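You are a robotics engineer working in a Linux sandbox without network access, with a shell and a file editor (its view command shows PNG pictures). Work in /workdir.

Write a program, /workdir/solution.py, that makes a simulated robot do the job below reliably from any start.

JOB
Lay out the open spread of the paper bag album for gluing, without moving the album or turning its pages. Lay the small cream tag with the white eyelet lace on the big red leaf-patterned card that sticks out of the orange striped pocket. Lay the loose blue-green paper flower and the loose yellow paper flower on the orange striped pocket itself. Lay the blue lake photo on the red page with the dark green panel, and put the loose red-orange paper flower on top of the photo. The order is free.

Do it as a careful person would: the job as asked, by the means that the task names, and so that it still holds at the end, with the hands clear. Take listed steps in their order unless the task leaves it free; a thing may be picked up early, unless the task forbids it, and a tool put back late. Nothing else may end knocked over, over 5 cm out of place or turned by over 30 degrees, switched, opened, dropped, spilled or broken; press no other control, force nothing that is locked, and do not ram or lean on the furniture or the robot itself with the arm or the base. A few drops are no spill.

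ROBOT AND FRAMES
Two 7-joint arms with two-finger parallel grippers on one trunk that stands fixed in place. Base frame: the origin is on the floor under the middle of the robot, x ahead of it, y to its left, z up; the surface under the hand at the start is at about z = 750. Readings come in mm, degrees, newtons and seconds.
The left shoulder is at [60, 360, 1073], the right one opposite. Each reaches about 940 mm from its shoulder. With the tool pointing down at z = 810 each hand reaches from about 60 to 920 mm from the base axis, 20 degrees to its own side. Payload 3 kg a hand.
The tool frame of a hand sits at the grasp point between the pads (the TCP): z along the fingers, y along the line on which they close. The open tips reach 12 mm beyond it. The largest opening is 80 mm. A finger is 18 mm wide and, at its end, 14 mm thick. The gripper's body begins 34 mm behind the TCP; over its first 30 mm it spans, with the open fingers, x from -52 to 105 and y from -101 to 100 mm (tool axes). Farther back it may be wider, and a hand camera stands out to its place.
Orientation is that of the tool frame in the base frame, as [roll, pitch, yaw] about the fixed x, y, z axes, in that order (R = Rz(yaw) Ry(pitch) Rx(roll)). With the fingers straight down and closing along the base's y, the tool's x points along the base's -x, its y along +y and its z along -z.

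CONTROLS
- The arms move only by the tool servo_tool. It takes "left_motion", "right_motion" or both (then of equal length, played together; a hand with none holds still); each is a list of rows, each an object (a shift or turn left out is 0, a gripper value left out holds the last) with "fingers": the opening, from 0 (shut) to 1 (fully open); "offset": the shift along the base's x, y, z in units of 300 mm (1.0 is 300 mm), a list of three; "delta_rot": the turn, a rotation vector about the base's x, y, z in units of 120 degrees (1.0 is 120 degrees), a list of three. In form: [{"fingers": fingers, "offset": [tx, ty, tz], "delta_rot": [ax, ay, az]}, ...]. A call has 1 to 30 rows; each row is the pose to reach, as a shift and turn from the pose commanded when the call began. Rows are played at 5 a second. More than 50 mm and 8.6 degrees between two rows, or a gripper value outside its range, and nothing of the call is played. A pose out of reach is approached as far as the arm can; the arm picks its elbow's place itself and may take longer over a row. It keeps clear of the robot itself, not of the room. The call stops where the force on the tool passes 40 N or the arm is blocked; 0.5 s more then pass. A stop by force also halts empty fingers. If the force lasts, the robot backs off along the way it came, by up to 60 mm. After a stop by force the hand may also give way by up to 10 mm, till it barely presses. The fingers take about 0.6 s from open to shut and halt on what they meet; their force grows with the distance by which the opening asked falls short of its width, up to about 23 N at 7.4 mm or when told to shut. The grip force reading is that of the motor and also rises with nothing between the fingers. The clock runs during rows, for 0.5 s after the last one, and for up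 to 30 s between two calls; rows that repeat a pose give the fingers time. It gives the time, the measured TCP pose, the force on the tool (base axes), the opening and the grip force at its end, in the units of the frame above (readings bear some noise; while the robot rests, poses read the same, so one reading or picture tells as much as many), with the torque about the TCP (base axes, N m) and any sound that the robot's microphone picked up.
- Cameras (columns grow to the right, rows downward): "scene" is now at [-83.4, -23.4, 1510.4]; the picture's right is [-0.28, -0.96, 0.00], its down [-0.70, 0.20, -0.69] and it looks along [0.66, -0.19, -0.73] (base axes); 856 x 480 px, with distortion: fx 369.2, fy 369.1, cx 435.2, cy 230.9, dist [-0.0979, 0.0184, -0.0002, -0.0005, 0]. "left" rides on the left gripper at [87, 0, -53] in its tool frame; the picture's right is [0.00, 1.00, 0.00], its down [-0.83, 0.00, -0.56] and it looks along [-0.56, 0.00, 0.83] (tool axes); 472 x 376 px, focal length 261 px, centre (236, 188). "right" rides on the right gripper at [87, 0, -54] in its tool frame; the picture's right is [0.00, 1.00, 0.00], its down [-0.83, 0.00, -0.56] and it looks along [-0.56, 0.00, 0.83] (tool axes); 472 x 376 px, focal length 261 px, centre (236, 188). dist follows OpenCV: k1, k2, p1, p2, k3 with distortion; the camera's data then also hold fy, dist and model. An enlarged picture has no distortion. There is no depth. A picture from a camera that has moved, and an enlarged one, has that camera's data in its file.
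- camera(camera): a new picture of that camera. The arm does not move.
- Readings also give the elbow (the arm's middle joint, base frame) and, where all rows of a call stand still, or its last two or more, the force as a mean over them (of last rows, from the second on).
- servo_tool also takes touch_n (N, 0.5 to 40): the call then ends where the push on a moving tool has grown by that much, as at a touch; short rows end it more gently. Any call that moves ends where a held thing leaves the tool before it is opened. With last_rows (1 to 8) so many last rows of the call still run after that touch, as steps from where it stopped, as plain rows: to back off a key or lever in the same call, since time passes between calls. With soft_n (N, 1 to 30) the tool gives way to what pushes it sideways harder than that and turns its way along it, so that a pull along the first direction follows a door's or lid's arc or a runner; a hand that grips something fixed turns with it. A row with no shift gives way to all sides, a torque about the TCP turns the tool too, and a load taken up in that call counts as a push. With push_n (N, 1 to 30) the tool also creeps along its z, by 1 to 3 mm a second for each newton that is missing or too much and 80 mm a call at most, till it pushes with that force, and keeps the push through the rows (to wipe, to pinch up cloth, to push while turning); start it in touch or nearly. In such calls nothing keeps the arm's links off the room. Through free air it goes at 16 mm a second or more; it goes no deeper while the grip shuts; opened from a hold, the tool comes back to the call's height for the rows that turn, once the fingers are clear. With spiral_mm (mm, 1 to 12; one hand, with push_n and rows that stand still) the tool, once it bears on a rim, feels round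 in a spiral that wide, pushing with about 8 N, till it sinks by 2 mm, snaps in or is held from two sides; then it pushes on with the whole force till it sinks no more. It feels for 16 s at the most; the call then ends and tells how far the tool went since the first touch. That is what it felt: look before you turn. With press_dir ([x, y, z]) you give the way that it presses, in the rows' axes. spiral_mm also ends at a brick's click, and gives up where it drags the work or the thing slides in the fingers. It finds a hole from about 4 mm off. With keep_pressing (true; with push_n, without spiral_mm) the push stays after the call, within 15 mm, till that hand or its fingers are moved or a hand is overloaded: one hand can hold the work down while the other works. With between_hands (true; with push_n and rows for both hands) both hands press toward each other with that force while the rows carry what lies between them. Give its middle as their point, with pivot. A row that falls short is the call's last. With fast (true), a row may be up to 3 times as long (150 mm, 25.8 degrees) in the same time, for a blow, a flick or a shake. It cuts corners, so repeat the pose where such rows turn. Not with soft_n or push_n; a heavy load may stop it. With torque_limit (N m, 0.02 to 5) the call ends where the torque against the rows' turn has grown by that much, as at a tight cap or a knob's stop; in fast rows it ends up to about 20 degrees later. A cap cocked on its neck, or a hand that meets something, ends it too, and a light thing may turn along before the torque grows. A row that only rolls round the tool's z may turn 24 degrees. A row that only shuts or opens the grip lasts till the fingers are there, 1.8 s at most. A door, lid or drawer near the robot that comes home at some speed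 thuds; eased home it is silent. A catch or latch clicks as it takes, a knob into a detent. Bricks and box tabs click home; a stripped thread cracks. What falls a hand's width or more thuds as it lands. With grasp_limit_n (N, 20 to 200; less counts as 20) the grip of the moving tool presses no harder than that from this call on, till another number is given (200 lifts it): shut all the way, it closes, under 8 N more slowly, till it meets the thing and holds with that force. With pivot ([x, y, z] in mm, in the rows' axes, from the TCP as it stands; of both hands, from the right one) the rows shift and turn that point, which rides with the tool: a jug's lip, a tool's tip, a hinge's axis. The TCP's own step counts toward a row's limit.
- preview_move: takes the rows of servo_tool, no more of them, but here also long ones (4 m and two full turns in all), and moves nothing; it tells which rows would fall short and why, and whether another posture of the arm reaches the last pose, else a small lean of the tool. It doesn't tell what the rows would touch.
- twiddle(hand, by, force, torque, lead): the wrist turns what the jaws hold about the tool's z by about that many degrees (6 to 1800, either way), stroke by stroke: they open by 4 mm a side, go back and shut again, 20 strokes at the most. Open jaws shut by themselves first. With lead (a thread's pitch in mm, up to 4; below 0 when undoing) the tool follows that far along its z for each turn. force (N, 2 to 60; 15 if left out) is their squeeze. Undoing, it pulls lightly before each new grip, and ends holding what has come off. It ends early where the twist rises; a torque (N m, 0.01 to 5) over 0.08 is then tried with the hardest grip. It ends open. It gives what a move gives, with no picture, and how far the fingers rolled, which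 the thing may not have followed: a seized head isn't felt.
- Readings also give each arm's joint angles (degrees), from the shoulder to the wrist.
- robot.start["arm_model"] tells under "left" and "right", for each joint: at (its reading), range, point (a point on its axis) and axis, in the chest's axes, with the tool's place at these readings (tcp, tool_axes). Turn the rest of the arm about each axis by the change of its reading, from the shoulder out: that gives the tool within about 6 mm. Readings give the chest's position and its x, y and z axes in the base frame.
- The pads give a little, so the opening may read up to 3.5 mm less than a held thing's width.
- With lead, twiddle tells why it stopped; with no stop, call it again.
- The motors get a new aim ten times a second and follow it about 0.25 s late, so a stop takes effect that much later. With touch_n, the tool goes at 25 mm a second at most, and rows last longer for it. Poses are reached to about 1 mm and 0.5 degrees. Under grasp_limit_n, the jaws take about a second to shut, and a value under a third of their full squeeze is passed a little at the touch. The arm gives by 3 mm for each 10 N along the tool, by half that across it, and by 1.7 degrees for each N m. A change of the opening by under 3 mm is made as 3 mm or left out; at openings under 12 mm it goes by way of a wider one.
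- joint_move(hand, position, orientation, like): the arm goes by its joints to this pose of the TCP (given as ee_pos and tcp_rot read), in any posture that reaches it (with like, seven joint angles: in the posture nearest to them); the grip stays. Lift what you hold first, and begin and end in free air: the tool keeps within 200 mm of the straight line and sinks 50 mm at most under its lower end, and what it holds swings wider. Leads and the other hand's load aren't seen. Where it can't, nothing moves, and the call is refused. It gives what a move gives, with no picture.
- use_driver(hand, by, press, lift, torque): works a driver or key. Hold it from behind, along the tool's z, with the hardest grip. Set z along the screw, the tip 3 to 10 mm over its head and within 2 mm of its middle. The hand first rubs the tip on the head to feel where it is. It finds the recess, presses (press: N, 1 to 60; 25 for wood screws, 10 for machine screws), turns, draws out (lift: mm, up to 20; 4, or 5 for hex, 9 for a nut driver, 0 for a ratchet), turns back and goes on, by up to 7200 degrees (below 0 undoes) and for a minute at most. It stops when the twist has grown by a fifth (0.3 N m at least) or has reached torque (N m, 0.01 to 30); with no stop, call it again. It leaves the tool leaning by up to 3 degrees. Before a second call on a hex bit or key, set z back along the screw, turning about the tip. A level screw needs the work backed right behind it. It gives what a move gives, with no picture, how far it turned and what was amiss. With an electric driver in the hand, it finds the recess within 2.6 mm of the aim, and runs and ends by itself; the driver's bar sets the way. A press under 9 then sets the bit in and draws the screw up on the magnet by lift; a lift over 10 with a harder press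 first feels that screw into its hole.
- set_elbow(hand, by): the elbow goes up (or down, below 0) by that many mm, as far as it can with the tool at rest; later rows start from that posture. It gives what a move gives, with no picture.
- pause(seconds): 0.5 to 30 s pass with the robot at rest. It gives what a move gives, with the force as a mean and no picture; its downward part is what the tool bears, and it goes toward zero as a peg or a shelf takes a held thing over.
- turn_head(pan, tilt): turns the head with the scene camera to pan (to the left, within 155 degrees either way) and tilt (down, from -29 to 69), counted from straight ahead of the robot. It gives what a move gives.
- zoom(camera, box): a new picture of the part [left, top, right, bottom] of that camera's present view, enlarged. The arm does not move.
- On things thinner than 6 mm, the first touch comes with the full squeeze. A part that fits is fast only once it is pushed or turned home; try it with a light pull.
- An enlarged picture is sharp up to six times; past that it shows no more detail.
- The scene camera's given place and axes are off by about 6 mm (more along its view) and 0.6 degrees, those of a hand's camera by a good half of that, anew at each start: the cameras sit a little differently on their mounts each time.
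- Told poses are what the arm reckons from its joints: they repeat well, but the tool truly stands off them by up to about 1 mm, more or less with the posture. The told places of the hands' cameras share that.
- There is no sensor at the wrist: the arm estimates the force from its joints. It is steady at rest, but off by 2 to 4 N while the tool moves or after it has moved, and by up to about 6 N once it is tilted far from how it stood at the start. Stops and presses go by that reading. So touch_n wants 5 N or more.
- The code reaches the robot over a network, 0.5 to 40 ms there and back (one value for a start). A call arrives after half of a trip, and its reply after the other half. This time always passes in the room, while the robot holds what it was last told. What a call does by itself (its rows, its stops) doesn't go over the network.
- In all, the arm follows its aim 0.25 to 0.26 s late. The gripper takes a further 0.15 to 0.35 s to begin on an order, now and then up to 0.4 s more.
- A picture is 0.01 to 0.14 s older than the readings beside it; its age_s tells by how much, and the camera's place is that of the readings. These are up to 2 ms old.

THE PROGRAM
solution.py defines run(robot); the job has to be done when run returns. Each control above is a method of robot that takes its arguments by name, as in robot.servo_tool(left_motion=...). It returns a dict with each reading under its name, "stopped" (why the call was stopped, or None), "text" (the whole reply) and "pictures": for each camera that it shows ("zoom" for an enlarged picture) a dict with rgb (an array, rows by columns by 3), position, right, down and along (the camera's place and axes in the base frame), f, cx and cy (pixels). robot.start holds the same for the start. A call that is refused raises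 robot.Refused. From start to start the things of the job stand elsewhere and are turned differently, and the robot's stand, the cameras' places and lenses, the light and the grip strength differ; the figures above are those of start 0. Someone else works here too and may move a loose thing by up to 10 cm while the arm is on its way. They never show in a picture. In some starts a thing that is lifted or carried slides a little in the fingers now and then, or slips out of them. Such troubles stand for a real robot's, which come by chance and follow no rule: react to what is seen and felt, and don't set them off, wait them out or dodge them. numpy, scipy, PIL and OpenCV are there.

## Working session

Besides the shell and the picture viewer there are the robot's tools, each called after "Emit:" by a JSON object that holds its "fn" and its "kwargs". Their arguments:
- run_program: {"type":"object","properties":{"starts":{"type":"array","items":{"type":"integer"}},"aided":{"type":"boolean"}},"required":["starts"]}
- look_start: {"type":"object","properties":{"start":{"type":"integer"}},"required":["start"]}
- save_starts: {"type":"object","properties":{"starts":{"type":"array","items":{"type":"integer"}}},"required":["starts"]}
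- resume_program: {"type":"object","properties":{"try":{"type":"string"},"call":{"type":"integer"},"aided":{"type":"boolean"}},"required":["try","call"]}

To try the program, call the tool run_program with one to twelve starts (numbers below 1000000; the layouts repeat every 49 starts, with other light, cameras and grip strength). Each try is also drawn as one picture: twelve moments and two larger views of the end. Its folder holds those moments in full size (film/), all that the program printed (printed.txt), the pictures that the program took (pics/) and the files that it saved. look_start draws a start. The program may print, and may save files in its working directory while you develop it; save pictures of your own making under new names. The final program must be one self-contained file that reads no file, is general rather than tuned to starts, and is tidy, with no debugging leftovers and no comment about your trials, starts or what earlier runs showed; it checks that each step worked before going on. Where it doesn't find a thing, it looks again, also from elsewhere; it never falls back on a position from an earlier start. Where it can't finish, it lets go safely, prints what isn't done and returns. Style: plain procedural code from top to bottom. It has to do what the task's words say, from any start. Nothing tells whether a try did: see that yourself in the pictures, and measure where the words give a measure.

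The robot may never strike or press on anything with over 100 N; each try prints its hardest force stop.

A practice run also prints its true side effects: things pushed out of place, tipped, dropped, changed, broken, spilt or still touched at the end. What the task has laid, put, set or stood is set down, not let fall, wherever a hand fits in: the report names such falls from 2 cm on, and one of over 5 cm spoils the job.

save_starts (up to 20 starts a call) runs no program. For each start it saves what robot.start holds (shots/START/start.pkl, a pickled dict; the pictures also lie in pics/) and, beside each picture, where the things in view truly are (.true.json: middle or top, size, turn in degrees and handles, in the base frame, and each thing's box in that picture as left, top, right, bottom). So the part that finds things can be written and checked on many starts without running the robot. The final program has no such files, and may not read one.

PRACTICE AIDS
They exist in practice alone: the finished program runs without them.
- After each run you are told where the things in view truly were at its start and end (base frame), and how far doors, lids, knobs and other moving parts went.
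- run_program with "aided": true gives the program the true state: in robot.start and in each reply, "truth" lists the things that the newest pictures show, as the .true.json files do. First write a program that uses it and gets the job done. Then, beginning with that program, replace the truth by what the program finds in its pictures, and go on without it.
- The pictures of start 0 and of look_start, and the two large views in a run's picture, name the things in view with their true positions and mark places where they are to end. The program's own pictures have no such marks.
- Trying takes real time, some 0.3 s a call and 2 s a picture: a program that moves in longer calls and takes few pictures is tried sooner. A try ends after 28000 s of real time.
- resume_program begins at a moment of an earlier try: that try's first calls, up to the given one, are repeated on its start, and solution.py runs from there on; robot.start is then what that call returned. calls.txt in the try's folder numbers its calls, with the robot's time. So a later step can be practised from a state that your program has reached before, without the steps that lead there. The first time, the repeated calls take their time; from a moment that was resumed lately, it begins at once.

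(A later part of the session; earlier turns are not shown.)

```bash
cd /workdir; cat dev/p2.py
```

```text
# ---------------------------------------------------------------- seeing

def project(picture, points):
    """Pixel columns and rows of points; those behind the camera fall outside the picture."""
    offset = points - np.array(picture["position"])
    depth = np.maximum(offset @ picture["along"], 1e-3)
    x, y = offset @ picture["right"] / depth, offset @ picture["down"] / depth
    k1, k2 = picture.get("dist", (0, 0))[:2]
    square = np.minimum(x * x + y * y, 3)
    scale = 1 + k1 * square + k2 * square ** 2
    return picture["f"] * x * scale + picture["cx"], picture.get("fy", picture["f"]) * y * scale + picture["cy"]


def top_view(pictures, low, high, height, step=1.0):
    """The pictures laid on a level plane, with redness, blueness and lightness as logarithms against the table's."""
    grid = np.stack(np.meshgrid(np.arange(low[0], high[0], step), np.arange(low[1], high[1], step), indexing="ij"), -1)
    tint, seen = np.zeros(grid.shape[:2] + (3,), np.float32), np.zeros(grid.shape[:2], bool)
    for picture in pictures:
        columns, rows = project(picture, np.dstack([grid, np.full(seen.shape, height)]))
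        size = picture["rgb"].shape
        inside = (columns > 2) & (columns < size[1] - 2) & (rows > 2) & (rows < size[0] - 2)
        smooth = cv2.GaussianBlur(picture["rgb"].astype(np.float32), (0, 0), 0.8)
        maps = [np.clip(pixels - 0.5, -10, 2000).astype(np.float32) for pixels in (columns, rows)]
        red, green, blue = np.log(cv2.remap(smooth, *maps, cv2.INTER_LINEAR) + 4).transpose(2, 0, 1)
        colours = np.dstack([red - green, blue - green, green])
        if (inside & seen).any():
            colours -= np.median((colours - tint)[inside & seen], axis=0)
        tint[inside] = colours[inside]
        seen |= inside
    tint -= table_colour(tint, seen & (grid[..., 0] > state.get("edge", 0)), step)
    tint[~seen] = 0
    view = {"grid": grid, "step": step, "height": height, "seen": seen, "eye": np.array(pictures[0]["position"]),
            "red": tint[..., 0], "blue": tint[..., 1], "light": tint[..., 2],
            "open": seen & (grid[..., 0] > state.get("edge", 0) - 55)}
    return {**view, "album": album_outline(view)} if "album" in state else view


def table_colour(tint, valid, step):
    """The bare table's colour at each place: the commonest colour, followed through the changes of the light."""
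    stride = int(round(4 / step))
    coarse, valid = tint[::stride, ::stride], valid[::stride, ::stride]
    if valid.sum() < 20:
        raise Trouble("the camera does not see the table")
    colours = coarse[valid & (coarse[..., 2] >= np.percentile(coarse[valid][:, 2], 30))]
    counts, reds, blues = np.histogram2d(colours[:, 0], colours[:, 1], bins=60, range=[[-0.6, 0.9], [-1.2, 0.3]])
    row, column = np.unravel_index(np.argmax(cv2.GaussianBlur(counts, (0, 0), 1.5)), counts.shape)
    distance = np.hypot(colours[:, 0] - reds[row] - 0.012, colours[:, 1] - blues[column] - 0.012)
    table = np.median(colours[distance < distance.min() + 0.08], axis=0) + np.zeros_like(coarse)
    for tolerance, spread in ((0.09, 90), (0.09, 90), (0.08, 70), (0.08, 50), (0.07, 40)):
        offset = coarse - table
        plain = valid & (np.hypot(offset[..., 0], offset[..., 1]) < tolerance) & (np.abs(offset[..., 2]) < 0.8)
        weight = plain.astype(np.float32)[..., None]
        sums = cv2.GaussianBlur(np.dstack([offset * weight, weight]), (0, 0), spread / (stride * step))
        table += sums[..., :3] / (sums[..., 3:] + 0.01)
    return cv2.resize(table, tint.shape[1::-1], interpolation=cv2.INTER_LINEAR)


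def disc(view, radius):
    size = 2 * int(round(radius / view["step"])) + 1
    return cv2.getStructuringElement(cv2.MORPH_ELLIPSE, (size, size))


def rectangles(view, mask, join, trim):
    """Middle, bearing of the long side, size and filled share of each patch, after closing gaps and trimming strays."""
    mask = cv2.morphologyEx(mask.astype(np.uint8), cv2.MORPH_OPEN, disc(view, 1.5))
    mask = cv2.morphologyEx(mask, cv2.MORPH_CLOSE, disc(view, join))
    mask = cv2.morphologyEx(mask, cv2.MORPH_OPEN, disc(view, trim))
    count, labels, stats, _ = cv2.connectedComponentsWithStats(mask)
    found = []
    for label in range(1, count):
        area = stats[label, cv2.CC_STAT_AREA] * view["step"] ** 2
        if area > 600:
            middle, sides, angle = cv2.minAreaRect(view["grid"][labels == label].astype(np.float32))
            found.append({"at": np.array(middle), "yaw": wrap(angle + 90 * (sides[1] > sides[0]), 0, 180),
                          "size": np.array([max(sides), min(sides)]), "filled": area / (sides[0] * sides[1] + 1)})
    return found


def best_fit(found, size, slack):
    fitting = [one for one in found if np.all(np.abs(one["size"] - size) < slack) and one["filled"] > 0.6]
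    return min(fitting, key=lambda one: np.abs(one["size"] - size).sum(), default=None)


def find_flower(view, name):
    """The place that looks most like a round patch of the flower's colour and size."""
    red, blue = view["red"], view["blue"]
    if name == BLUE:
        mask = (red < -0.18) & (np.abs(blue - 0.04) < 0.17)
    elif name == YELLOW:
        mask = (red > 0.0) & (red < 0.29) & (blue < -0.9)
    else:
        mask = (red > 0.45) & (blue < -0.4) & (blue > -1.35)
    span = np.arange(-25, 25.1, view["step"])
    radius = np.hypot(*np.meshgrid(span - span.mean(), span - span.mean()))
    inner, ring = (radius < 17) & (radius > 4), (radius > 19.5) & (radius < 25)
    score = cv2.filter2D((mask & view["open"]).astype(np.float32), -1, inner / inner.sum() - ring / ring.sum())
    score[view["grid"][..., 0] < state["edge"] - 10] = 0
    peak = np.unravel_index(np.argmax(score), score.shape)
    if score[peak] < 0.6:
        return None
    near = (np.linalg.norm(view["grid"] - view["grid"][peak], axis=2) < 8) & (score > score[peak] - 0.08)
    return {"at": view["grid"][near].mean(axis=0), "score": score[peak]}


def find_photo(view):
    """The rectangle around the blue of the lake and the sky."""
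    doubtful = (view["grid"][..., 0] < state["edge"] + 8) | (view["light"] < -0.75)
    limit = np.where(doubtful, np.clip(0.25 * view["light"] - 0.14, -0.22, -0.04), -0.04)
    blue = (view["blue"] - view["red"] > 0.2) & (view["red"] < limit)
    return best_fit(rectangles(view, blue & view["open"], 9, 3), (96, 70), 13)


def tag_patches(view, face, cream, lace):
    """Each patch of the tag's size and tint, both ways round, with the amount and neatness of the lace at its end."""
    found = []
    for patch in rectangles(view, face, 4, 15):
        core = np.linalg.norm(view["grid"] - patch["at"], axis=2) < 16
        on_album = view["album"][core].all()
        low, high = ((45, 30), (105, 54)) if on_album else ((53, 35), (84, 48))
        sized = np.all(patch["size"] > low) and np.all(patch["size"] < high) and patch["filled"] > 0.7
        if not (sized and (on_album or 0.03 < cream[core].mean() < 0.31) and patch["at"][0] > state["edge"]):
            continue
        for yaw in (patch["yaw"], patch["yaw"] + 180):
            middle = patch["at"] + heading(yaw) * (patch["size"][0] / 2 - 38)
            back, side = (middle - view["grid"]) @ heading(yaw), (view["grid"] - middle) @ heading(yaw + 90)
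            end = (back > 43) & (back < 68)
            amount, strip, flanks = (lace[end & (np.abs(side) >= near) & (np.abs(side) < far)].sum() * view["step"] ** 2
                                     for near, far in ((0, 30), (0, 12), (25, 37)))
            aside = (lace * side)[end & (np.abs(side) < 30)].sum() * view["step"] ** 2 / (amount + 1)
            found.append({"at": middle, "yaw": yaw, "lace": middle - PINCH * heading(yaw) + aside * heading(yaw + 90),
                          "score": amount + 2000 * on_album, "neat": strip - flanks > 420})
    return found


def find_tag(view):
    """The cream patch of the tag's size with the most lace at one end; its yaw points from the lace to the tag.

    Pleats tell it from other tags at first; handling may flatten them, so they are not asked for once it is known.
    Where its colour alone does not set it off from the table, its lightness counts too, if its lace shows clearly.
    """
    step, album = view["step"], view["album"]
    light = cv2.GaussianBlur(view["light"], (0, 0), 1.2 / step)
    cream = cv2.GaussianBlur(view["red"] - view["blue"], (0, 0), 1.2 / step) + 0.15 * light
    pale = view["open"] & (view["light"] > np.where(album, -0.35, -0.7)) & (cream < 0.5)
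    ripple = np.abs(view["light"] - cv2.GaussianBlur(view["light"], (0, 0), 2.5 / step))
    rippled = (cv2.GaussianBlur(ripple, (0, 0), 2.5 / step) > 0.025) & (cream < 0.12)
    lace = np.where(album, cream < 0.44, rippled) & view["open"]
    pleats = cv2.morphologyEx(lace.astype(np.uint8), cv2.MORPH_CLOSE, disc(view, 2))
    lace = np.where(album, lace, cv2.morphologyEx(pleats, cv2.MORPH_OPEN, disc(view, 7)) + 0.15 * lace)
    for share, contrast in ((0, 0.125), (0.5, 0.14), (0.5, 0.085)):
        raised = cv2.morphologyEx(cream + share * light, cv2.MORPH_TOPHAT, disc(view, 28)) > contrast
        face = np.where(album, cream > -0.1, raised & ((cream > -0.02) | (share == 0))) & pale
        found = [one for one in tag_patches(view, face, cream, lace)
                 if one["neat"] or (share == 0 and (one["score"] > 400 or TAG in state["handled"]))]
        if found:
            return max(found, key=lambda one: one["score"])
    return None


def find(view, name):
    if name == TAG:
        return find_tag(view)
    return find_photo(view) if name == PHOTO else find_flower(view, name)


def find_album(pictures, low, high):
    """The album's frame, from the orange pocket and the green panel beside it."""
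    view = top_view(pictures, low, high, POCKET_TOP, 1.5)
    orange = (np.abs(view["red"] - 0.38) < 0.13) & (view["blue"] < -1.05)
    pocket = best_fit(rectangles(view, orange, 1.5, 6) + rectangles(view, orange, 3, 22), (156, 76), 18)
    view = top_view(pictures, low, high, PAGE_TOP, 1.5)
    green = (view["red"] < 0.35) & (view["blue"] < -0.25) & (view["light"] < -0.7)
    panel = best_fit(rectangles(view, green, 3, 12), (110, 100), 18)
    if pocket is None or panel is None or abs(apart(pocket["at"], panel["at"]) - 154) > 20:
        return None
    across = heading(wrap(pocket["yaw"] + 90, bearing(panel["at"] - pocket["at"]), 180))
    return {"middle": pocket["at"], "across": across, "along": heading(bearing(across) - 90), "panel": panel["at"]}


def find_edge(view):
    """The x of the table's near edge: the first lasting change to darker or redder on the way toward the robot."""
    rows = np.flatnonzero(view["seen"].mean(axis=1) > 0.2)
    gap, edges = int(round(3 / view["step"])), []
    for sign in (view["light"], -2 * view["red"]):
        profile = np.array([np.median(sign[row, view["seen"][row]]) for row in rows])
        for index in range(len(profile) - 1 - 3 * gap, 3 * gap, -1):
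            if np.median(profile[index:index + 3 * gap]) - profile[index - 2 * gap:index].max() > 0.18:
                around = profile[index - 2 * gap:index + 2 * gap]
                edges.append(view["grid"][rows[index - 2 * gap + np.argmax(np.diff(around))], 0, 0] + view["step"] / 2)
                break
    return max(edges, default=None)


def along_ray(view, xy, height):
    """Where the camera's ray through a point of the view meets another height."""
    eye = view["eye"]
    return eye[:2] + (xy - eye[:2]) * (eye[2] - height) / (eye[2] - view["height"])


def album_outline(view):
    """The part of a view that the album covers."""
    parts = ((STRIPED_SIDE, POCKET_TOP), (RED_SIDE, PAGE_TOP), (COVERS, TABLE))
    return np.any([inset(along_ray(view, view["grid"], height), area) > -2 for area, height in parts], axis=0)


def settled(view, thing):
    """A find with the height of the surface that it lies on, and its place corrected for that height."""
    for area, height in ((POCKET_TO_SPINE, POCKET_TOP), (STRIPED_SIDE, CARD_TOP), (RED_SIDE, PAGE_TOP), (None, TABLE)):
        place = along_ray(view, thing["at"], height + 2)
        if area is None or inset(place, area) > 0:
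            lace = {"lace": thing["lace"] + place - thing["at"]} if "lace" in thing else {}
            return {**thing, **lace, "at": place, "on": height}


def scene_pictures():
    """Enlarged pictures of the table's left, right and far parts, with both hands out of the way."""
    robot = state["robot"]
    park("left")
    park("right")
    pictures = []
    for xs, ys in (((250, 760), (-40, 680)), ((250, 760), (-680, 40)), ((570, 1080), (-400, 400))):
        columns, rows = project(state["scene"], np.array([[x, y, TABLE] for x in xs for y in ys]))
        height, width = state["scene"]["rgb"].shape[:2]
        box = np.clip([columns.min(), rows.min(), columns.max(), rows.max()], 0, [width, height] * 2)
        pictures.append(dict(robot.zoom(camera="scene", box=box.astype(int).tolist())["pictures"]["zoom"]))
    return pictures


def table_view(pictures):
    """A top view of the whole table, shifted to agree with what the hand's camera saw."""
    shifted = [{**picture, "position": np.array(picture["position"]) + state["scene shift"]} for picture in pictures]
    return top_view(shifted, (state["edge"] - 60, -680), (1080, 680), TABLE + 2, 1.5)


def hand_picture(hand):
    picture = state["robot"].camera(camera=hand)["pictures"][hand]
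    error = axes_of(hand_pose(hand)) @ state["camera error"][hand]
    return {**picture, "position": np.array(picture["position"]) - error}


def lookout(hand, xy, z, yaw):
    """A pose above a point from which the hand's camera sees it."""
    facing = azimuth(hand, xy)
    for spin in (yaw, facing):
        for lean, back in ((0, 0), (-12, 0), (-22, 0), (0, 50), (10, 80)):
            aim = pose(xy - back * heading(facing), z, spin, lean, facing)
            if reaches(hand, aim):
                return aim
    raise Trouble("the %s hand cannot look at %s" % (hand, np.round(xy)))


def look_for_album(rough):
    """Measure the album with a hand's camera; without a rough place for it, each hand looks out over the table."""
    for hand in ("right", "left"):
        spot = rough["middle"] + 40 * rough["across"] - [180, 0] if rough else np.array([620.0, SIDE[hand] * 60.0])
        fly(hand, lookout(hand, spot, 1020, 0))
        album = find_album([hand_picture(hand)], spot - [120, 300], spot + [480, 300])
        state["album seen from"] = (hand, axes_of(hand_pose(hand)))
        park(hand)
        if album:
            return album
    return None


def learn_the_place():
    """Measure the album and the table's edge, and keep a view of the bare album."""
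    robot = state["robot"]
    park("left")
    park("right")
    for tilt in (48, 42, 54):
        state["now"] = robot.turn_head(pan=0, tilt=tilt)
        state["scene"] = robot.camera(camera="scene")["pictures"]["scene"]
        pictures = scene_pictures()
        rough = find_album(pictures, (450, -550), (1080, 550))
        album = look_for_album(rough)
        edge = album and find_edge(top_view(pictures, (200, -250), (album["middle"][0] - 200, 250), TABLE, 1.5))
        if edge:
            shift = (album["middle"] + album["panel"] - rough["middle"] - rough["panel"]) / 2 if rough else np.zeros(2)
            state.update({"album": album, "edge": edge + shift[0], "scene shift": np.r_[shift, 0]})
            view = table_view(pictures)
            view["open"] &= ~view["album"]
            state.update({"first pictures": pictures, "first finds": things_in(view, ORDER)})
            note("place", {k: state[k] for k in ("album", "edge", "scene shift")})
            return
    raise Trouble("the album or the table's edge was not found")


def things_in(view, names):
    finds = {name: find(view, name) for name in names}
    return {name: settled(view, thing) for name, thing in finds.items() if thing}


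def scene_view():
    """A top view of the table, open to search only where the loose things first lay or something has changed since."""
    view, first = table_view(scene_pictures()), table_view(state["first pictures"])
    colour = np.hypot(view["red"] - first["red"], 0.6 * (view["blue"] - first["blue"]))
    change = np.maximum(colour, 0.35 * np.abs(view["light"] - first["light"]))
    # Dark places are grainy, and would seem to change.
    change *= np.minimum(1, 2 * np.exp(np.maximum(view["light"], first["light"])))
    on_table = cv2.dilate((cv2.blur(change, (7, 7)) > 0.06).astype(np.uint8), disc(view, 45)) > 0
    for name in ORDER:
        thing = state["first finds"].get(name)
        on_table |= np.linalg.norm(view["grid"] - thing["at"], axis=2) < 90 if thing else True
    view["open"] = np.where(view["album"], cv2.blur(change, (3, 3)) > 0.09, on_table) & view["open"]
    return view


def survey():
    """Find the loose things, on the table or on the album; look with the hands for those that are missing."""
    things = things_in(scene_view(), ORDER)
    for hand, ahead, y in (("right", 60, -330), ("right", 230, -110), ("left", 230, 130), ("left", 60, 350)):
        missing = [name for name in ORDER if name not in things]
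        if missing:
            spot = np.array([state["edge"] + ahead, y])
            park(other_hand(hand))
            fly(hand, lookout(hand, spot, 1000, 0))
            view = top_view([hand_picture(hand)], spot - [90, 300], spot + [350, 300], TABLE + 2, 1.5)
            view["open"] &= ~view["album"]
            things.update(things_in(view, missing))
    note("survey", things)
    return things


def look_closely(hand, name, thing):
    """Find a thing again in the hand's camera, near where it was last seen; gives None if it is not there."""
    height = thing["on"] + (1.0 if name in (TAG, PHOTO) else 3.5)
    view = top_view([hand_picture(hand)], thing["at"] - 190, thing["at"] + 190, height)
    if thing["on"] == TABLE:
        view["open"] &= ~view["album"]
    else:
        view["open"] &= np.linalg.norm(view["grid"] - thing["at"], axis=2) < (100 if name in (TAG, PHOTO) else 32)
    found = find(view, name)
    note("look", {name: found})
    # The card's pale print can pass for the tag or its lace.
    if found and name == TAG and thing["on"] != TABLE:
        if apart(found["at"], thing["at"]) > 25 or abs(wrap(found["yaw"] - thing["yaw"])) > 30:
            return None
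    return found and {**thing, **found}


def look_around(hand, name, thing):
    """Look closely from where the hand is, and for a thing on the table then from higher up and from other sides."""
    found = look_closely(hand, name, thing)
    for height, spin in ((180, 50), (150, -50)):
        if found is None and thing["on"] == TABLE:
            fly(hand, lookout(hand, thing["at"], TABLE + height, azimuth(hand, thing["at"]) + spin))
            found = look_closely(hand, name, thing)
    return found


def true_up(hand, things):
    """Learn how the hand's camera really sits, from how a flower seems to move as the hand turns half round."""
    flowers = [name for name in (BLUE, RED, YELLOW) if name in things and things[name]["on"] == TABLE]
    for name in sorted(flowers, key=lambda name: abs(apart(things[name]["at"], shoulder(hand)) - 560)) * 2:
        xy = things[name]["at"]
        aims = [pose(xy, TABLE + 130, azimuth(hand, xy) + SIDE[hand] * spin) for spin in (60, -120)]
        seen = []
        for aim in aims if reaches(hand, *aims) else []:
            fly(hand, aim)
            seen.append(look_closely(hand, name, things[name]))
        if len(seen) == 2 and all(seen) and apart(seen[0]["at"], seen[1]["at"]) < 18:
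            state["camera error"][hand] = axes_of(aims[1]).T @ np.r_[seen[1]["at"] - seen[0]["at"], 0] / 2
            note("camera error", state["camera error"][hand])
            break
    park(hand)


def true_up_album():
    """Correct the album's place, and with it the scene camera's, by the error of the camera that measured it."""
    hand, axes = state["album seen from"]
    error = (axes @ state["camera error"][hand])[:2]
    state["album"]["middle"] -= error
    state["album"]["panel"] -= error
    state["scene shift"][:2] -= error
    note("album", state["album"])


def measure_edge():
    """Look at the table's front from outside it, where the photo is to be taken."""
    for ahead, aside in ((25, 0), (5, 60), (40, -60)):
        edge = state["edge"]
        fly("left", lookout("left", np.array([edge + ahead, SCOOP_Y + aside]), TABLE + 130, 0))
        view = top_view([hand_picture("left")], (edge - 50, SCOOP_Y - 130), (edge + 45, SCOOP_Y + 130), TABLE)
        seen = find_edge(view)
        note("edge", seen)
        if seen is not None:
            state["edge"] = seen
            return
    raise Trouble("the table's edge was not seen from close by")
```

```bash
cd /workdir; cat dev/p3.py
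```

```text
# ---------------------------------------------------------------- planning

def in_place(name, things):
    thing = things.get(name)
    if thing is None or thing["on"] == TABLE:
        return False
    if name == TAG:
        return inset(thing["at"], CARD) > 15
    if name == PHOTO:
        return inset(thing["at"], PAGE) > 22
    if name == RED:
        if not in_place(PHOTO, things):
            return False
        offset, yaw = thing["at"] - things[PHOTO]["at"], things[PHOTO]["yaw"]
        return abs(offset @ heading(yaw)) < 37 and abs(offset @ heading(yaw + 90)) < 24
    other = things.get(YELLOW if name == BLUE else BLUE)
    return inset(thing["at"], POCKET) > 13 and not (name == YELLOW and other and apart(other["at"], thing["at"]) < 37)


def goals_for(name, things):
    """Places on the album for the tag or a flower, as (point, height), the best first."""
    if name == TAG:
        return [(from_album(along, -94), CARD_TOP) for along in (4, -6, -16)]
    if name == RED:
        return [(things[PHOTO]["at"], PAGE_TOP + 0.5)]
    other = things.get(YELLOW if name == BLUE else BLUE)
    if other is None or inset(other["at"], POCKET) < -10:
        return [(from_album(along, -3), POCKET_TOP) for along in (26, 16, 6, -4)]
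    taken = to_album(other["at"])[0]
    spots = [along for along in (taken - 52, taken + 52, taken - 46, taken + 46) if abs(along) < 59]
    return [(from_album(along, -3), POCKET_TOP) for along in spots]


def to_path(xy, photo):
    """How far a point is from the way that the photo will slide."""
    corner = np.array([state["edge"] + 75, SCOOP_Y])
    way = np.vstack([np.linspace(photo["at"], corner, 40), np.linspace(corner, corner - [65, 0], 5)])
    return np.linalg.norm(way - xy, axis=1).min()


def free_spots(name, things):
    """Clear places on the table that both hands reach, off the photo's way, as (point, height)."""
    spots = [np.array([state["edge"] + x, y]) for y in (-110, -40, 30, 100, -180, 170, -250)
             for x in (130, 190, 240 if name == TAG else 80)]
    others = [(thing["at"], 115 if other in (TAG, PHOTO) else 70) for other, thing in things.items() if other != name]
    sliding = PHOTO in things and things[PHOTO]["on"] == TABLE
    return [(spot, TABLE) for spot in spots
            if all(apart(spot, place) > room + 25 * (name == TAG) for place, room in others)
            and inset(spot, COVERS) < -70 and not (sliding and name == RED and to_path(spot, things[PHOTO]) < 115)]


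def finger_room(name, things, aim):
    """The least distance from the open fingers and the dipping camera to anything else that stands up."""
    fingers = [aim[:2] + side * heading(aim[3] + 90) for side in (-34, 34)]
    rooms = [25.0]
    for other, thing in things.items():
        if other not in (name, PHOTO):
            middle, radius = (thing["lace"], 42) if other == TAG else (thing["at"], 30)
            rooms += [apart(finger, middle) - radius for finger in fingers]
    if things[name]["on"] == TABLE:
        rooms += [-inset(finger, COVERS) - 12 for finger in fingers]
        if aim[4:] @ heading(aim[3]) > 3:
            rooms.append(-inset(aim[:2] - 105 * heading(aim[3]), COVERS) - 45)
    return min(rooms)


def flower_grasp(hand, name, things):
    """The most upright pose over a flower that is in reach and leaves the fingers room."""
    thing = things[name]
    options = []
    for spin in range(-90, 91, 15):
        yaw = azimuth(hand, thing["at"]) + spin
        for lean in (0, -6, 6, -12, 12, -20):
            xy = thing["at"] - TIP * np.sin(np.radians(lean)) * heading(yaw)
            aim = pose(xy, thing["on"] + tip_depth(lean) + 0.5, yaw, lean)
            options.append((min(finger_room(name, things, aim), 10) - abs(spin) / 30 - abs(lean) / 2, aim))
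    options.sort(key=lambda option: -option[0])
    return next((aim for _, aim in options[:50] if reaches(hand, aim, moved(aim, z=50))), None)


def laying_yaw(hand, xy, height, leeway):
    """Away from the shoulder; over the album, within leeway of the spine's direction."""
    spine = bearing(state["album"]["along"])
    return azimuth(hand, xy) if height == TABLE else spine + np.clip(wrap(azimuth(hand, xy) - spine), -leeway, leeway)


def flower_release(hand, goals):
    """The pose that lays a flower on the best goal within reach, and what it costs."""
    for limit in (20, 25, 30):
        for rank, (xy, height) in enumerate(goals):
            yaw = laying_yaw(hand, xy, height, 25)
            for lean in range(0, 11 if height == TABLE else limit + 1, 5):
                aim = pose(xy - lean / 6 * heading(yaw), height + tip_depth(lean) + 2 + lean / 10, yaw, lean)
                if reaches(hand, moved(aim, *(6 * heading(yaw)), 30)):
                    return aim, lean + 6 * rank
    return None, np.inf


def tag_grasp(hand, tag, roll):
    for lean in (0, -8, 8, -15, 15):
        aim = pose(tag["lace"], tag["on"] + tip_depth(lean) + 1, tag["yaw"] + roll, lean)
        if reaches(hand, aim, moved(aim, z=50)):
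            return aim
    return None


def tag_release(hand, goals, roll):
    """The poses that set the hanging tag's tip down and draw it back till it lies flat, and what they cost."""
    for limit in (20, 25, 30):
        for rank, (xy, height) in enumerate(goals):
            yaw = laying_yaw(hand, xy, height, 15)
            for lean in range(0, 11 if height == TABLE else limit + 1, 5):
                way = [pose(xy + ahead * heading(yaw), height + tip_depth(lean) + up, yaw + roll, lean, yaw)
                       for ahead, up in ((8, 98), (4, 80), (-22, 60), (-42, 34), (-53, 12), (-55, 5))]
                if reaches(hand, moved(way[0], *(6 * heading(yaw))), way[-1]):
                    return way, lean + 6 * rank
    return None, np.inf


def plan(hand, name, things, goals):
    """How one hand would take the tag or a flower and lay it on one of the goals, or None."""
    if name != TAG:
        release, cost = flower_release(hand, goals)
        grasp = None if release is None else flower_grasp(hand, name, things)
        if grasp is None:
            return None
        return {"hand": hand, "grasp": grasp, "release": [release], "cost": cost + 2 * np.linalg.norm(grasp[4:])}
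    options = []
    for roll in (0, 180):
        grasp = tag_grasp(hand, things[TAG], roll)
        release, cost = (None, np.inf) if grasp is None else tag_release(hand, goals, roll)
        if release is not None:
            cost += 3 * np.linalg.norm(grasp[4:]) + roll / 9
            options.append({"hand": hand, "grasp": grasp, "release": release, "cost": cost})
    return min(options, key=lambda option: option["cost"], default=None)


def best_plan(name, things, goals):
    options = [option for option in (plan(hand, name, things, goals) for hand in SIDE) if option]
    return min(options, default=None,
               key=lambda option: option["cost"] + apart(option["grasp"], shoulder(option["hand"])) / 100)


# ---------------------------------------------------------------- the tag and the flowers

def unmoved(seen, thing):
    """Whether another look found a thing in the same place, turned the same way."""
    if seen is None:
        return False
    return apart(seen["at"], thing["at"]) < 9 and abs(wrap(seen.get("yaw", 0) - thing.get("yaw", 0), 0, 180)) < 10


def hover_over(name, things, goals, chosen):
    """Look at a thing from above, come down, and see that it still lies between the open fingers."""
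    hand = chosen["hand"]
    park(other_hand(hand))
    for again in range(4):
        before = things[name]
        fly(hand, lookout(hand, before.get("lace", before["at"]), before["on"] + 130, chosen["grasp"][3]))
        thing = things[name] = look_around(hand, name, before) or (before if before["on"] != TABLE else None)
        chosen = thing and plan(hand, name, things, goals)
        if not chosen:
            raise Trouble("it is no longer where the %s hand can take it" % hand)
        if apart(before["at"], thing["at"]) > 30:
            continue
        move(hand, moved(chosen["grasp"], z=75), moved(chosen["grasp"], z=28), width=46 if name == TAG else 52)
        if (again and apart(before["at"], thing["at"]) < 5) or unmoved(look_closely(hand, name, thing), thing):
            return chosen
    raise Trouble("it does not stay in one place")


def pick_up(name, chosen):
    """Touch the surface beside a flower or the tag's lace with the fingertips and shut them there."""
    hand, grasp = chosen["hand"], chosen["grasp"]
    state["handled"].add(name)
    move(hand, moved(grasp, z=7), step=10)
    touch = feel_down(hand, grasp)
    for lift in (0.8, 1.6, 2.4) if name == TAG else (0.3, 1.0, 1.5):
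        move(hand, np.r_[grasp[:2], touch[2] + lift, grasp[3:]])
        set_fingers(hand, 0, grasp_limit_n=200 if name == TAG else 20)
        if not state["now"]["stopped"]:
            break
    state["holding"] = (hand, name)
    if not holds(hand, name):
        raise Trouble("the fingers did not catch it")


def holds(hand, name):
    low, high = (0.4, 12) if name == TAG else (26, 40)
    return low < opening(hand) < high


def carry(hand, name, to, height):
    """Lift the load to a height and take it over to a pose."""
    now = hand_pose(hand)
    outward = heading(azimuth(hand, now)) * np.clip(345 - apart(now, shoulder(hand)), 0, 30)
    move(hand, moved(now, z=20), moved(now, *outward, max(height - now[2], 25)), step=12)
    move(hand, np.r_[to[:2], max(height, to[2]), to[3:]], step=20, swing=6)
    if name != TAG and not holds(hand, name):
        state["fell"].add(name)
        raise Trouble("it slipped out of the fingers")


def lay(name, things, goals, chosen):
    """Take the tag or a flower to one of the goals and set it down there."""
    chosen = hover_over(name, things, goals, chosen)
    hand, release = chosen["hand"], chosen["release"]
    pick_up(name, chosen)
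    if name == TAG:
        carry(hand, name, release[0], POCKET_TOP + 110)
        move(hand, *release, step=8)
    else:
        carry(hand, name, release[0], max(chosen["grasp"][2], release[0][2]) + 25)
        move(hand, moved(release[0], z=6), step=10)
        servo(hand, track(hand, release, 1.0, 2.0), touch_n=5)
    set_fingers(hand, 40 if name == TAG else 46)
    del state["holding"]
    state["fell"].discard(name)
    move(hand, moved(hand_pose(hand), z=30), step=10)


def place(name, things, aside=False):
    """Lay a thing on its goal; where no one hand can, or it is only to go aside, lay it on a free spot instead."""
    for goals in [free_spots(name, things)] if aside else [goals_for(name, things), free_spots(name, things)]:
        chosen = best_plan(name, things, goals)
        if chosen:
            note("plan", chosen)
            return lay(name, things, goals, chosen)
    raise Trouble("neither hand can move the %s" % name)


# ---------------------------------------------------------------- the photo

def drag(start, end):
    """Press both fingertips on the photo and slide it from one pose of the hand to another."""
    move("left", moved(start, z=6))
    feel_down("left", start)
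    servo("left", [hand_pose("left")] * 2, push_n=12)
    aims = track("left", [np.r_[end[:2], hand_pose("left")[2], end[3:]]], 5.0, 2.5)
    for first in range(0, len(aims), 27):
        now = hand_pose("left")
        level = [np.r_[aim[:2], now[2], aim[3:]] for aim in aims[first:first + 27]]
        stopped = servo("left", [now] * 3 + level, push_n=12)
        if stopped:
            raise Trouble(stopped)
    servo("left", track("left", [moved(hand_pose("left"), z=30)], 10.0, 2.5))


def next_drag(photo):
    """The first pose, the last pose and the opening for the photo's next slide, or None once it juts out."""
    (x, y), askew = photo["at"], wrap(photo["yaw"], 0, 180)
    edge, z = state["edge"], TABLE + TIP + 0.5
    lined_up = abs(askew) < 12 and abs(y - SCOOP_Y) < 45 and x < edge + 110
    if lined_up and abs(askew) < 6 and x < edge + SCOOP_INSET + 5:
        return None
    if lined_up or x < edge + 40:
        target = pose((edge + SCOOP_INSET + 12, y), z, 0) if lined_up else pose((edge + 87, y), z, askew)
        return pose(photo["at"] + 12 * heading(askew), z, askew), target, 40
    starts = [pose(photo["at"], z, askew + spin) for spin in (-90, 90, -270)]
    starts = [aim for aim in starts if abs(unwound("left", aim)[3] - aim[3]) < 1 and reaches("left", aim)]
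    if not starts:
        raise Trouble("the photo is out of the left hand's reach")
    return min(starts, key=lambda aim: abs(aim[3] + 90)), pose((edge + 75, SCOOP_Y), z, -90), 64


def slide_to_edge(photo):
    """Slide the photo till one short side juts out over the table's edge; gives its place there."""
    park("right")
    measure_edge()
    fly("left", lookout("left", photo["at"], TABLE + 130, wrap(photo["yaw"] - 90, -90, 180)))
    doubted = None
    for _ in range(12):
        photo = look_around("left", PHOTO, photo)
        if photo is None:
            raise Trouble("it is no longer where it was")
        slide = next_drag(photo)
        if slide is None:
            return photo
        start, end, width = slide
        move("left", moved(start, z=60), moved(start, z=35), width=width)
        if unmoved(doubted, photo) or unmoved(look_closely("left", PHOTO, photo), photo):
            drag(start, end)
        doubted, now = photo, hand_pose("left")
        move("left", lookout("left", now[:2], TABLE + 130, now[3]))
        photo = {**photo, "at": now[:2]}
    raise Trouble("the photo would not slide to the table's edge")


def edgewise(tip, toward, pitch, back):
    """The pose with one finger above the other that points along toward and down by pitch at tip, back mm away."""
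    aim = pose(tip, tip[2], toward - 90, 90 - pitch, toward)
    return moved(aim, *(-back * axes_of(aim)[:, 2]))


def under_rim(foot, toward, slope, pitch, width, lap):
    """The pose whose lower finger bears the photo's raised side, lap mm from its tip, with the other side at foot."""
    rim = foot + 102 * np.r_[-heading(toward) * np.cos(np.radians(slope)), np.sin(np.radians(slope))]
    aim = edgewise(rim, toward, pitch, TIP - lap)
    return moved(aim, *(axes_of(aim)[:, 1] * width / 2))


def hinge(foot, toward, first, last):
    """Go smoothly from one slope, pitch, width and lap of under_rim to another."""
    change = np.abs(np.subtract(last, first))
    steps = np.linspace(first, last, int(np.ceil(max(change[0] / 2.5, change[2] / 4))) + 1)
    aims = [under_rim(foot, toward, *step) for step in steps]
    make_sure("left", aims[-1], servo("left", aims, steps[:, 2]))


def scoop(photo):
    """Slip the lower finger under the photo's jutting side, tip the photo up on it and grip it by its faces."""
    toward = wrap(photo["yaw"], 0, 180)
    foot = np.r_[photo["at"] + 51 * heading(toward), TABLE + 0.5]
    ready, under = under_rim(foot, toward, 0, 38, 64, -8), under_rim(foot, toward, 0, 38, 64, LAP)
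    fly("left", pose(ready[:2] + [30, 0], TABLE + 150, -90))
    move("left", moved(ready, z=70), width=80, step=20)
    move("left", ready, under, step=5, touch_n=8)
    hinge(foot, toward, (-3, 38, 80, LAP), (38, 38, 80, LAP))
    hinge(foot, toward, (38, 38, 80, LAP), (38, 38, 12, LAP))
    set_fingers("left", 0, grasp_limit_n=200)
    state["holding"] = ("left", PHOTO)
    move("left", moved(hand_pose("left"), 15, 0, 20), step=8)
    if opening("left") > 3 or look_closely("left", PHOTO, photo):
        raise Trouble("the fingers did not catch it")


def lay_photo():
    """Stand the photo's free side on the red page, lower the held side on the lower finger and draw that away."""
    across = np.r_[state["album"]["across"], 0]
    foot, toward = np.r_[state["album"]["panel"], PAGE_TOP] - 51 * across, bearing(-across)
    standing = edgewise(foot, toward, 48, 94)
    move("left", edgewise(np.array([state["edge"] + 170, 50, TABLE + 25]), 0, 68, 94), step=20, swing=6)
    # With the elbow out to the side, the wrist stays bent all the way to the page.
    state["now"] = state["robot"].set_elbow(hand="left", by=-120)
    trace("left")
    move("left", moved(standing, *(-125 * state["album"]["along"]), 12), moved(standing, z=12), step=20, swing=6)
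    touch = feel_down("left", standing, slack=8)
    length = np.clip((touch[2] + 2 - PAGE_TOP) / np.sin(np.radians(48)), 84, 104)
    foot[:2] = touch[:2] + length * axes_of(standing)[:2, 2]
    lap = 102 + TIP - length
    move("left", under_rim(foot, toward, 48, 48, 0, lap))
    del state["holding"]
    hinge(foot, toward, (48, 48, 12, lap), (48, 48, 80, lap))
    hinge(foot, toward, (48, 48, 80, lap), (11, 54, 80, 14))
    low = hand_pose("left")
    move("left", moved(low, *(25 * across)), step=3)
    move("left", moved(low, *(55 * across + 80 * UP)))
    move("left", pose(hand_pose("left")[:2], 900, toward - 70))


def place_photo(things):
    photo = things[PHOTO]
    if photo["on"] != TABLE:
        raise Trouble("it lies askew on the album, where it cannot be taken up")
    for name in (TAG, BLUE, YELLOW, RED):
        if name in things and things[name]["on"] == TABLE and to_path(things[name]["at"], photo) < 95:
            return place(name, things, aside=True)
    scoop(slide_to_edge(photo))
    lay_photo()


# ---------------------------------------------------------------- the job

def let_go():
    """Set down whatever a hand still holds, open it and lift both hands clear."""
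    hand, name = state.pop("holding", (None, None))
    if hand:
        state["now"] = state["robot"].pause(seconds=1)
        if name in (TAG, PHOTO) or holds(hand, name):
            now = hand_pose(hand)
            with suppress(Trouble):
                servo(hand, track(hand, [np.r_[now[:2], TABLE + TIP, now[3:]]], 2.0, 2.0), touch_n=5)
        set_fingers(hand, 50)
    for hand in SIDE:
        with suppress(Trouble):
            rise(hand, 900)


def run(robot):
    state.clear()
    state.update({"robot": robot, "now": robot.start, "handled": set(), "fell": set(),
                  "camera error": dict.fromkeys(SIDE, np.zeros(3))})
    undone, tries, failures = list(ORDER), dict.fromkeys(ORDER, 0), dict.fromkeys(ORDER, 0)
    try:
        learn_the_place()
        for hand in SIDE:
            true_up(hand, state["first finds"])
        true_up_album()
        while True:
            things = survey()
            undone = [name for name in ORDER if not in_place(name, things) or name in state["fell"] - {PHOTO}]
            due = [name for name in undone
                   if name in things and tries[name] < 10 and (name != RED or PHOTO not in undone)]
            if not due:
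                break
            name = min(due, key=lambda name: failures[name] // 2)
            tries[name] += 1
            try:
                if name == PHOTO:
                    place_photo(things)
                else:
                    place(name, things)
            except (Trouble, robot.Refused) as trouble:
                print("%s: %s" % (name, trouble))
                failures[name] += 1
                let_go()
        park("left")
        park("right")
    except (Trouble, robot.Refused) as trouble:
        print("Stopped: %s" % trouble)
        let_go()
    print("Not done: " + ", ".join(undone) if undone else "All five things lie in their places.")
```

```bash
cd /workdir; sed -n 156,252p runs/032_start127/trace.txt | cut -c1-330; cat runs/032_start127/printed.txt | head -20
```

```text
l t 159.5 [386.2, 19.9, 880.7] [ 0. -0. -0.] F [0.0, 1.1, -0.3] w 46.0 0.1 J [45, 6, 0, 143, 0, 30, 46]  
       []
## edge 367.42
l t 163.7 [527.7, 286.4, 880.2] [-108.   -0.    0.] F [0.2, 0.4, -0.3] w 46.0 0.0 J [13, 7, -4, 142, 0, 30, -99]  
       []
## look {photo:{at:[531.4 281. ] yaw:-19.38 size:[99.7 73.4] filled:0.87}}
l t 165.1 [531.8, 280.0, 798.4] [-109.    0.   -0.] F [0.1, 1.1, 1.2] w 64.0 0.1 J [8, 20, 1, 140, -1, 19, -98]  
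       [(' photo', [531, 283, 750], 161.0, 0)]
## look {photo:{at:[530.4 279.6] yaw:-19.49 size:[101.5  74.6] filled:0.87}}
l t 166.2 [530.9, 281.0, 767.2] [-110.    0.   -0.] F [0.6, 1.1, 0.8] w 64.0 0.1 J [8, 25, 1, 139, -1, 15, -99]  
       [(' photo', [531, 283, 750], 161.0, 0)]
l t 169.0 [531.3, 281.2, 763.3] [-110.    0.   -0.] F [1.5, 1.3, 1.4] w 64.0 0.0 J [8, 26, 1, 139, -1, 14, -98] stopped in row 12 (left hand): the force on the tool changed by as much as was asked; the commanded pose now lies on the row's line, as far along as t 
       [(' photo', [531, 283, 750], 161.0, 0)]
l t 169.9 [531.5, 281.2, 763.0] [-110.    0.   -0.] F [-1.5, 2.0, 11.0] w 64.4 0.1 J [8, 26, 1, 139, -1, 14, -98]  
       [(' photo', [531, 283, 750], 161.0, 0)]
l t 176.5 [489.3, 155.4, 763.0] [-100.    0.   -0.] F [1.1, 4.1, 12.9] w 64.0 0.1 J [25, 25, 0, 139, 0, 14, -74]  
       [(' photo', [491, 161, 750], 170.0, 0)]
l t 183.0 [445.9, 29.2, 762.9] [-91.   0.   0.] F [2.5, 5.0, 11.3] w 64.0 0.0 J [42, 28, -1, 133, 1, 17, -51]  
       [(' photo', [448, 36, 750], 180.0, 0)]
l t 184.6 [442.3, 20.6, 762.7] [-90.   0.  -0.] F [1.7, 5.6, 12.4] w 64.0 0.0 J [43, 29, -1, 132, 2, 18, -49]  
       [(' photo', [445, 28, 750], -180.0, 0)]
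l t 185.7 [440.6, 20.1, 788.8] [-90.   0.  -0.] F [0.4, -0.2, -0.3] w 64.0 0.0 J [43, 24, -1, 134, 1, 20, -49]  
       [(' photo', [444, 28, 750], -180.0, 0)]
l t 187.0 [441.0, 20.6, 880.3] [-90.   0.  -0.] F [-0.5, 0.7, -0.3] w 64.0 0.0 J [43, 11, -1, 135, 0, 32, -48]  
       []
## look {photo:{at:[444.1  26.6] yaw:0.0 size:[99. 73.] filled:0.89}}
l t 190.4 [456.4, 26.3, 797.6] [ 0.  0. -0.] F [-0.6, -0.8, -0.2] w 40.2 0.1 J [55, 25, -13, 132, 14, 23, 30]  
       [(' photo', [444, 28, 750], -180.0, 0)]
## look {photo:{at:[446.6  27.6] yaw:0.0 size:[101.  74.] filled:0.89}}
l t 191.5 [455.5, 25.8, 768.3] [-0.  0. -0.] F [0.6, 0.3, 0.6] w 40.2 0.0 J [53, 29, -11, 131, 15, 20, 28]  
       [(' photo', [444, 28, 750], -180.0, 0)]
l t 194.9 [455.7, 26.3, 763.2] [-0.  0.  0.] F [0.7, 0.0, 1.7] w 40.2 0.0 J [53, 30, -10, 131, 16, 19, 28] stopped in row 15 (left hand): the force on the tool changed by as much as was asked; the commanded pose now lies on the row's line, as far along as t 
       [(' photo', [444, 28, 750], -180.0, 0)]
l t 195.9 [456.6, 26.0, 762.9] [-0.  0. -0.] F [-1.1, -0.6, 10.4] w 40.2 0.0 J [52, 30, -10, 131, 16, 19, 28]  
       [(' photo', [445, 27, 750], -180.0, 0)]
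l t 199.6 [394.7, 26.4, 763.0] [-0.  0. -0.] F [3.6, 0.9, 10.8] w 40.2 0.2 J [57, 26, -9, 139, 16, 14, 32]  
       [(' photo', [386, 27, 750], -180.0, 0)]
l t 200.8 [391.7, 28.1, 787.6] [-0. -0. -0.] F [-0.6, -0.2, -0.3] w 40.2 0.0 J [59, 21, -11, 141, 14, 17, 34]  
       [(' photo', [385, 28, 750], -180.0, 0)]
l t 202.1 [391.4, 27.7, 880.2] [-0. -0. -0.] F [0.3, 1.0, -0.2] w 40.2 0.1 J [63, 6, -17, 143, 4, 30, 41]  
       []
## look {photo:{at:[385.7  26.6] yaw:0.0 size:[98. 73.] filled:0.86}}
l t 203.6 [398.3, 26.1, 797.1] [0. 0. 0.] F [1.8, 0.6, 1.3] w 40.2 0.2 J [59, 20, -12, 140, 12, 19, 36]  
       [(' photo', [385, 28, 750], -180.0, 0)]
## look {photo:{at:[387.2  26.6] yaw:0.0 size:[101.  74.] filled:0.83}}
l t 204.6 [397.7, 26.7, 768.5] [ 0. -0. -0.] F [0.5, -0.8, 1.5] w 40.2 0.0 J [57, 25, -10, 139, 17, 16, 31]  
       [(' photo', [385, 28, 750], -180.0, 0)]
l t 208.1 [398.2, 26.7, 763.2] [-0. -0. -0.] F [1.7, 0.1, 1.1] w 40.2 0.1 J [57, 26, -10, 139, 17, 15, 31] stopped in row 15 (left hand): the force on the tool changed by as much as was asked; the commanded pose now lies on the row's line, as far along as t 
       [(' photo', [385, 28, 750], -180.0, 0)]
l t 209.1 [398.4, 26.5, 763.0] [ 0.  0. -0.] F [-0.9, 2.9, 13.5] w 40.2 0.5 J [57, 26, -10, 139, 17, 15, 31]  
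       [(' photo', [385, 28, 750], -180.0, 0)]
l t 210.6 [394.6, 26.2, 763.0] [-0.  0. -0.] F [5.8, -0.3, 11.6] w 40.2 1.3 J [58, 26, -10, 139, 17, 14, 31]  
       [(' photo', [382, 27, 750], -180.0, 0)]
l t 211.7 [391.0, 27.1, 787.5] [-0. -0.  0.] F [0.0, 0.4, -0.8] w 40.2 0.1 J [60, 21, -12, 141, 15, 17, 33]  
       [(' photo', [380, 28, 750], -180.0, 0)]
l t 213.1 [391.9, 27.6, 880.9] [-0. -0. -0.] F [0.0, 0.5, 0.0] w 40.2 0.1 J [64, 6, -18, 143, 4, 30, 41]  
       []
## look {photo:{at:[381.   27.1] yaw:0.0 size:[98. 72.] filled:0.86}}
l t 215.8 [364.3, 26.6, 900.0] [-90.  -0.  -0.] F [2.3, 0.8, -0.6] w 40.2 0.0 J [58, 1, -10, 146, 0, 32, -42]  
       []
l t 218.2 [333.5, 27.0, 857.8] [-90.  52.   0.] F [0.8, 1.9, -0.6] w 80.0 0.1 J [67, 7, -5, 152, -100, 44, 63]  
       [(' photo', [380, 28, 750], -180.0, 0)]
l t 223.0 [359.5, 27.4, 769.0] [-90.  52.  -0.] F [0.9, 1.8, 0.6] w 80.0 0.1 J [66, 25, -6, 143, -112, 44, 78]  
       [(' photo', [380, 28, 750], -180.0, 0)]
l t 227.1 [385.4, 27.3, 837.3] [-90.  52.  -0.] F [1.9, 1.4, -3.7] w 80.0 0.1 J [63, 13, -8, 146, -108, 40, 65]  
       [(' photo', [394, 28, 781], 180.0, 37)]
l t 231.2 [365.2, 27.0, 810.2] [-90.  52.   0.] F [2.2, 1.8, -0.8] w 12.1 0.1 J [64, 17, -6, 146, -108, 43, 71]  
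       [(' photo', [398, 27, 780], -180.0, 35)]
l t 232.2 [365.3, 27.0, 810.2] [-90.  52.   0.] F [2.3, 1.7, -0.9] w 0.4 37.5 J [64, 17, -6, 146, -108, 43, 71]  
       [(' photo', [400, 27, 783], -180.0, 38)]
l t 233.7 [380.1, 26.8, 830.7] [-90.  52.   0.] F [1.2, 0.9, -2.0] w 0.4 37.5 J [63, 14, -7, 146, -108, 41, 67]  
       [(' photo', [415, 27, 803], -180.0, 38)]
## look {photo:None}
l t 235.7 [501.9, 50.2, 862.2] [-90.  22.  -0.] F [1.5, 1.0, 0.0] w 0.4 38.0 J [37, 16, -5, 136, -49, 13, -9]  
       [(' photo', [518, 51, 821], -180.0, 68)]
l t 238.4 [502.3, 49.9, 861.7] [-90.  22.  -0.] F [1.2, 1.2, -1.1] w 0.4 38.4 J [-39, 56, 76, 132, -96, 59, 7]  
       [(' photo', [518, 50, 820], -180.0, 68)]
l t 243.9 [728.9, 180.8, 851.5] [-157.   17.  -38.] F [-0.2, 1.2, -0.8] w 0.0 36.0 J [-53, 83, 71, 104, -67, 31, -120]  
       [(' photo', [745, 144, 805], 114.0, 50)]
l t 249.2 [729.3, 181.8, 828.3] [-156.   17.  -39.] F [1.4, 2.4, 3.0] w 0.0 36.5 J [-51, 82, 67, 103, -64, 27, -123]  
       [(' photo', [749, 138, 790], 114.0, 36)]
l t 250.0 [729.0, 181.5, 830.6] [-156.   17.  -39.] F [0.9, 0.8, 0.6] w 0.0 36.2 J [-51, 82, 68, 103, -64, 28, -123]  
       [(' photo', [746, 141, 787], 113.0, 43)]
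l t 254.1 [741.9, 154.3, 857.1] [-156.   17.  -38.] F [0.1, 0.9, -1.1] w 80.0 0.0 J [-47, 80, 69, 100, -62, 29, -120]  
       [(' photo', [747, 141, 787], 114.0, 44)]
l t 257.8 [725.2, 190.8, 810.4] [-156.   14.  -33.] F [-0.1, 1.3, -0.5] w 80.0 0.1 J [-49, 79, 65, 102, -65, 30, -120]  
       [(' photo', [741, 154, 752], 113.0, 1)]
l t 260.2 [714.7, 214.3, 810.3] [-156.   14.  -33.] F [1.8, 1.7, 0.3] w 80.0 0.0 J [-53, 79, 65, 105, -64, 30, -122]  
       [(' photo', [741, 154, 752], 113.0, 1)]
l t 261.5 [703.4, 241.1, 890.9] [-156.   15.  -33.] F [-0.2, -0.4, -0.7] w 80.0 0.1 J [-61, 73, 73, 112, -60, 36, -122]  
       []
l t 263.6 [702.9, 241.8, 899.3] [-136.   -0.   -0.] F [1.6, 0.6, 0.2] w 80.0 0.1 J [-42, 54, 65, 99, -54, 64, -95]  
       []
l t 266.6 [399.6, 539.5, 1020.3] [25.  0. -0.] F [0.1, -0.7, -0.4] w 80.0 0.1 J [-28, -25, 0, 152, 0, 52, -3]  
       []
## survey {tag:{at:[874.  -50.4] yaw:0.0 lace:[820.  -58.4] score:2378.0 neat:False on:785.0} blue-green flower:{at:[903.1  32.3] score:0.99 on:785.0} yellow flower:{at:[850.   32.3] score:0.83 on:788.0} photo:{at:[722.4 152.2] yaw:-66.5 size:[100.9  75.5] filled:0.85 on:768.5} red-orange flower:{at:[ 487.9 -111.7] score:0.97 on
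## survey {tag:{at:[874.  -51.1] yaw:0.0 lace:[820.  -58.5] score:2373.5 neat:False on:785.0} blue-green flower:{at:[903.1  32.3] score:0.99 on:785.0} yellow flower:{at:[850.3  32.4] score:0.83 on:788.0} photo:{at:[722.4 152.1] yaw:-66.5 size:[100.7  75.5] filled:0.85 on:768.5} red-orange flower:{at:[ 487.9 -111.7] score:0.98 on
blue-green flower: neither hand can move the blue-green flower
blue-green flower: neither hand can move the blue-green flower
blue-green flower: neither hand can move the blue-green flower
blue-green flower: neither hand can move the blue-green flower
blue-green flower: neither hand can move the blue-green flower
blue-green flower: neither hand can move the blue-green flower
blue-green flower: neither hand can move the blue-green flower
blue-green flower: neither hand can move the blue-green flower
blue-green flower: neither hand can move the blue-green flower
Not done: blue-green flower
```

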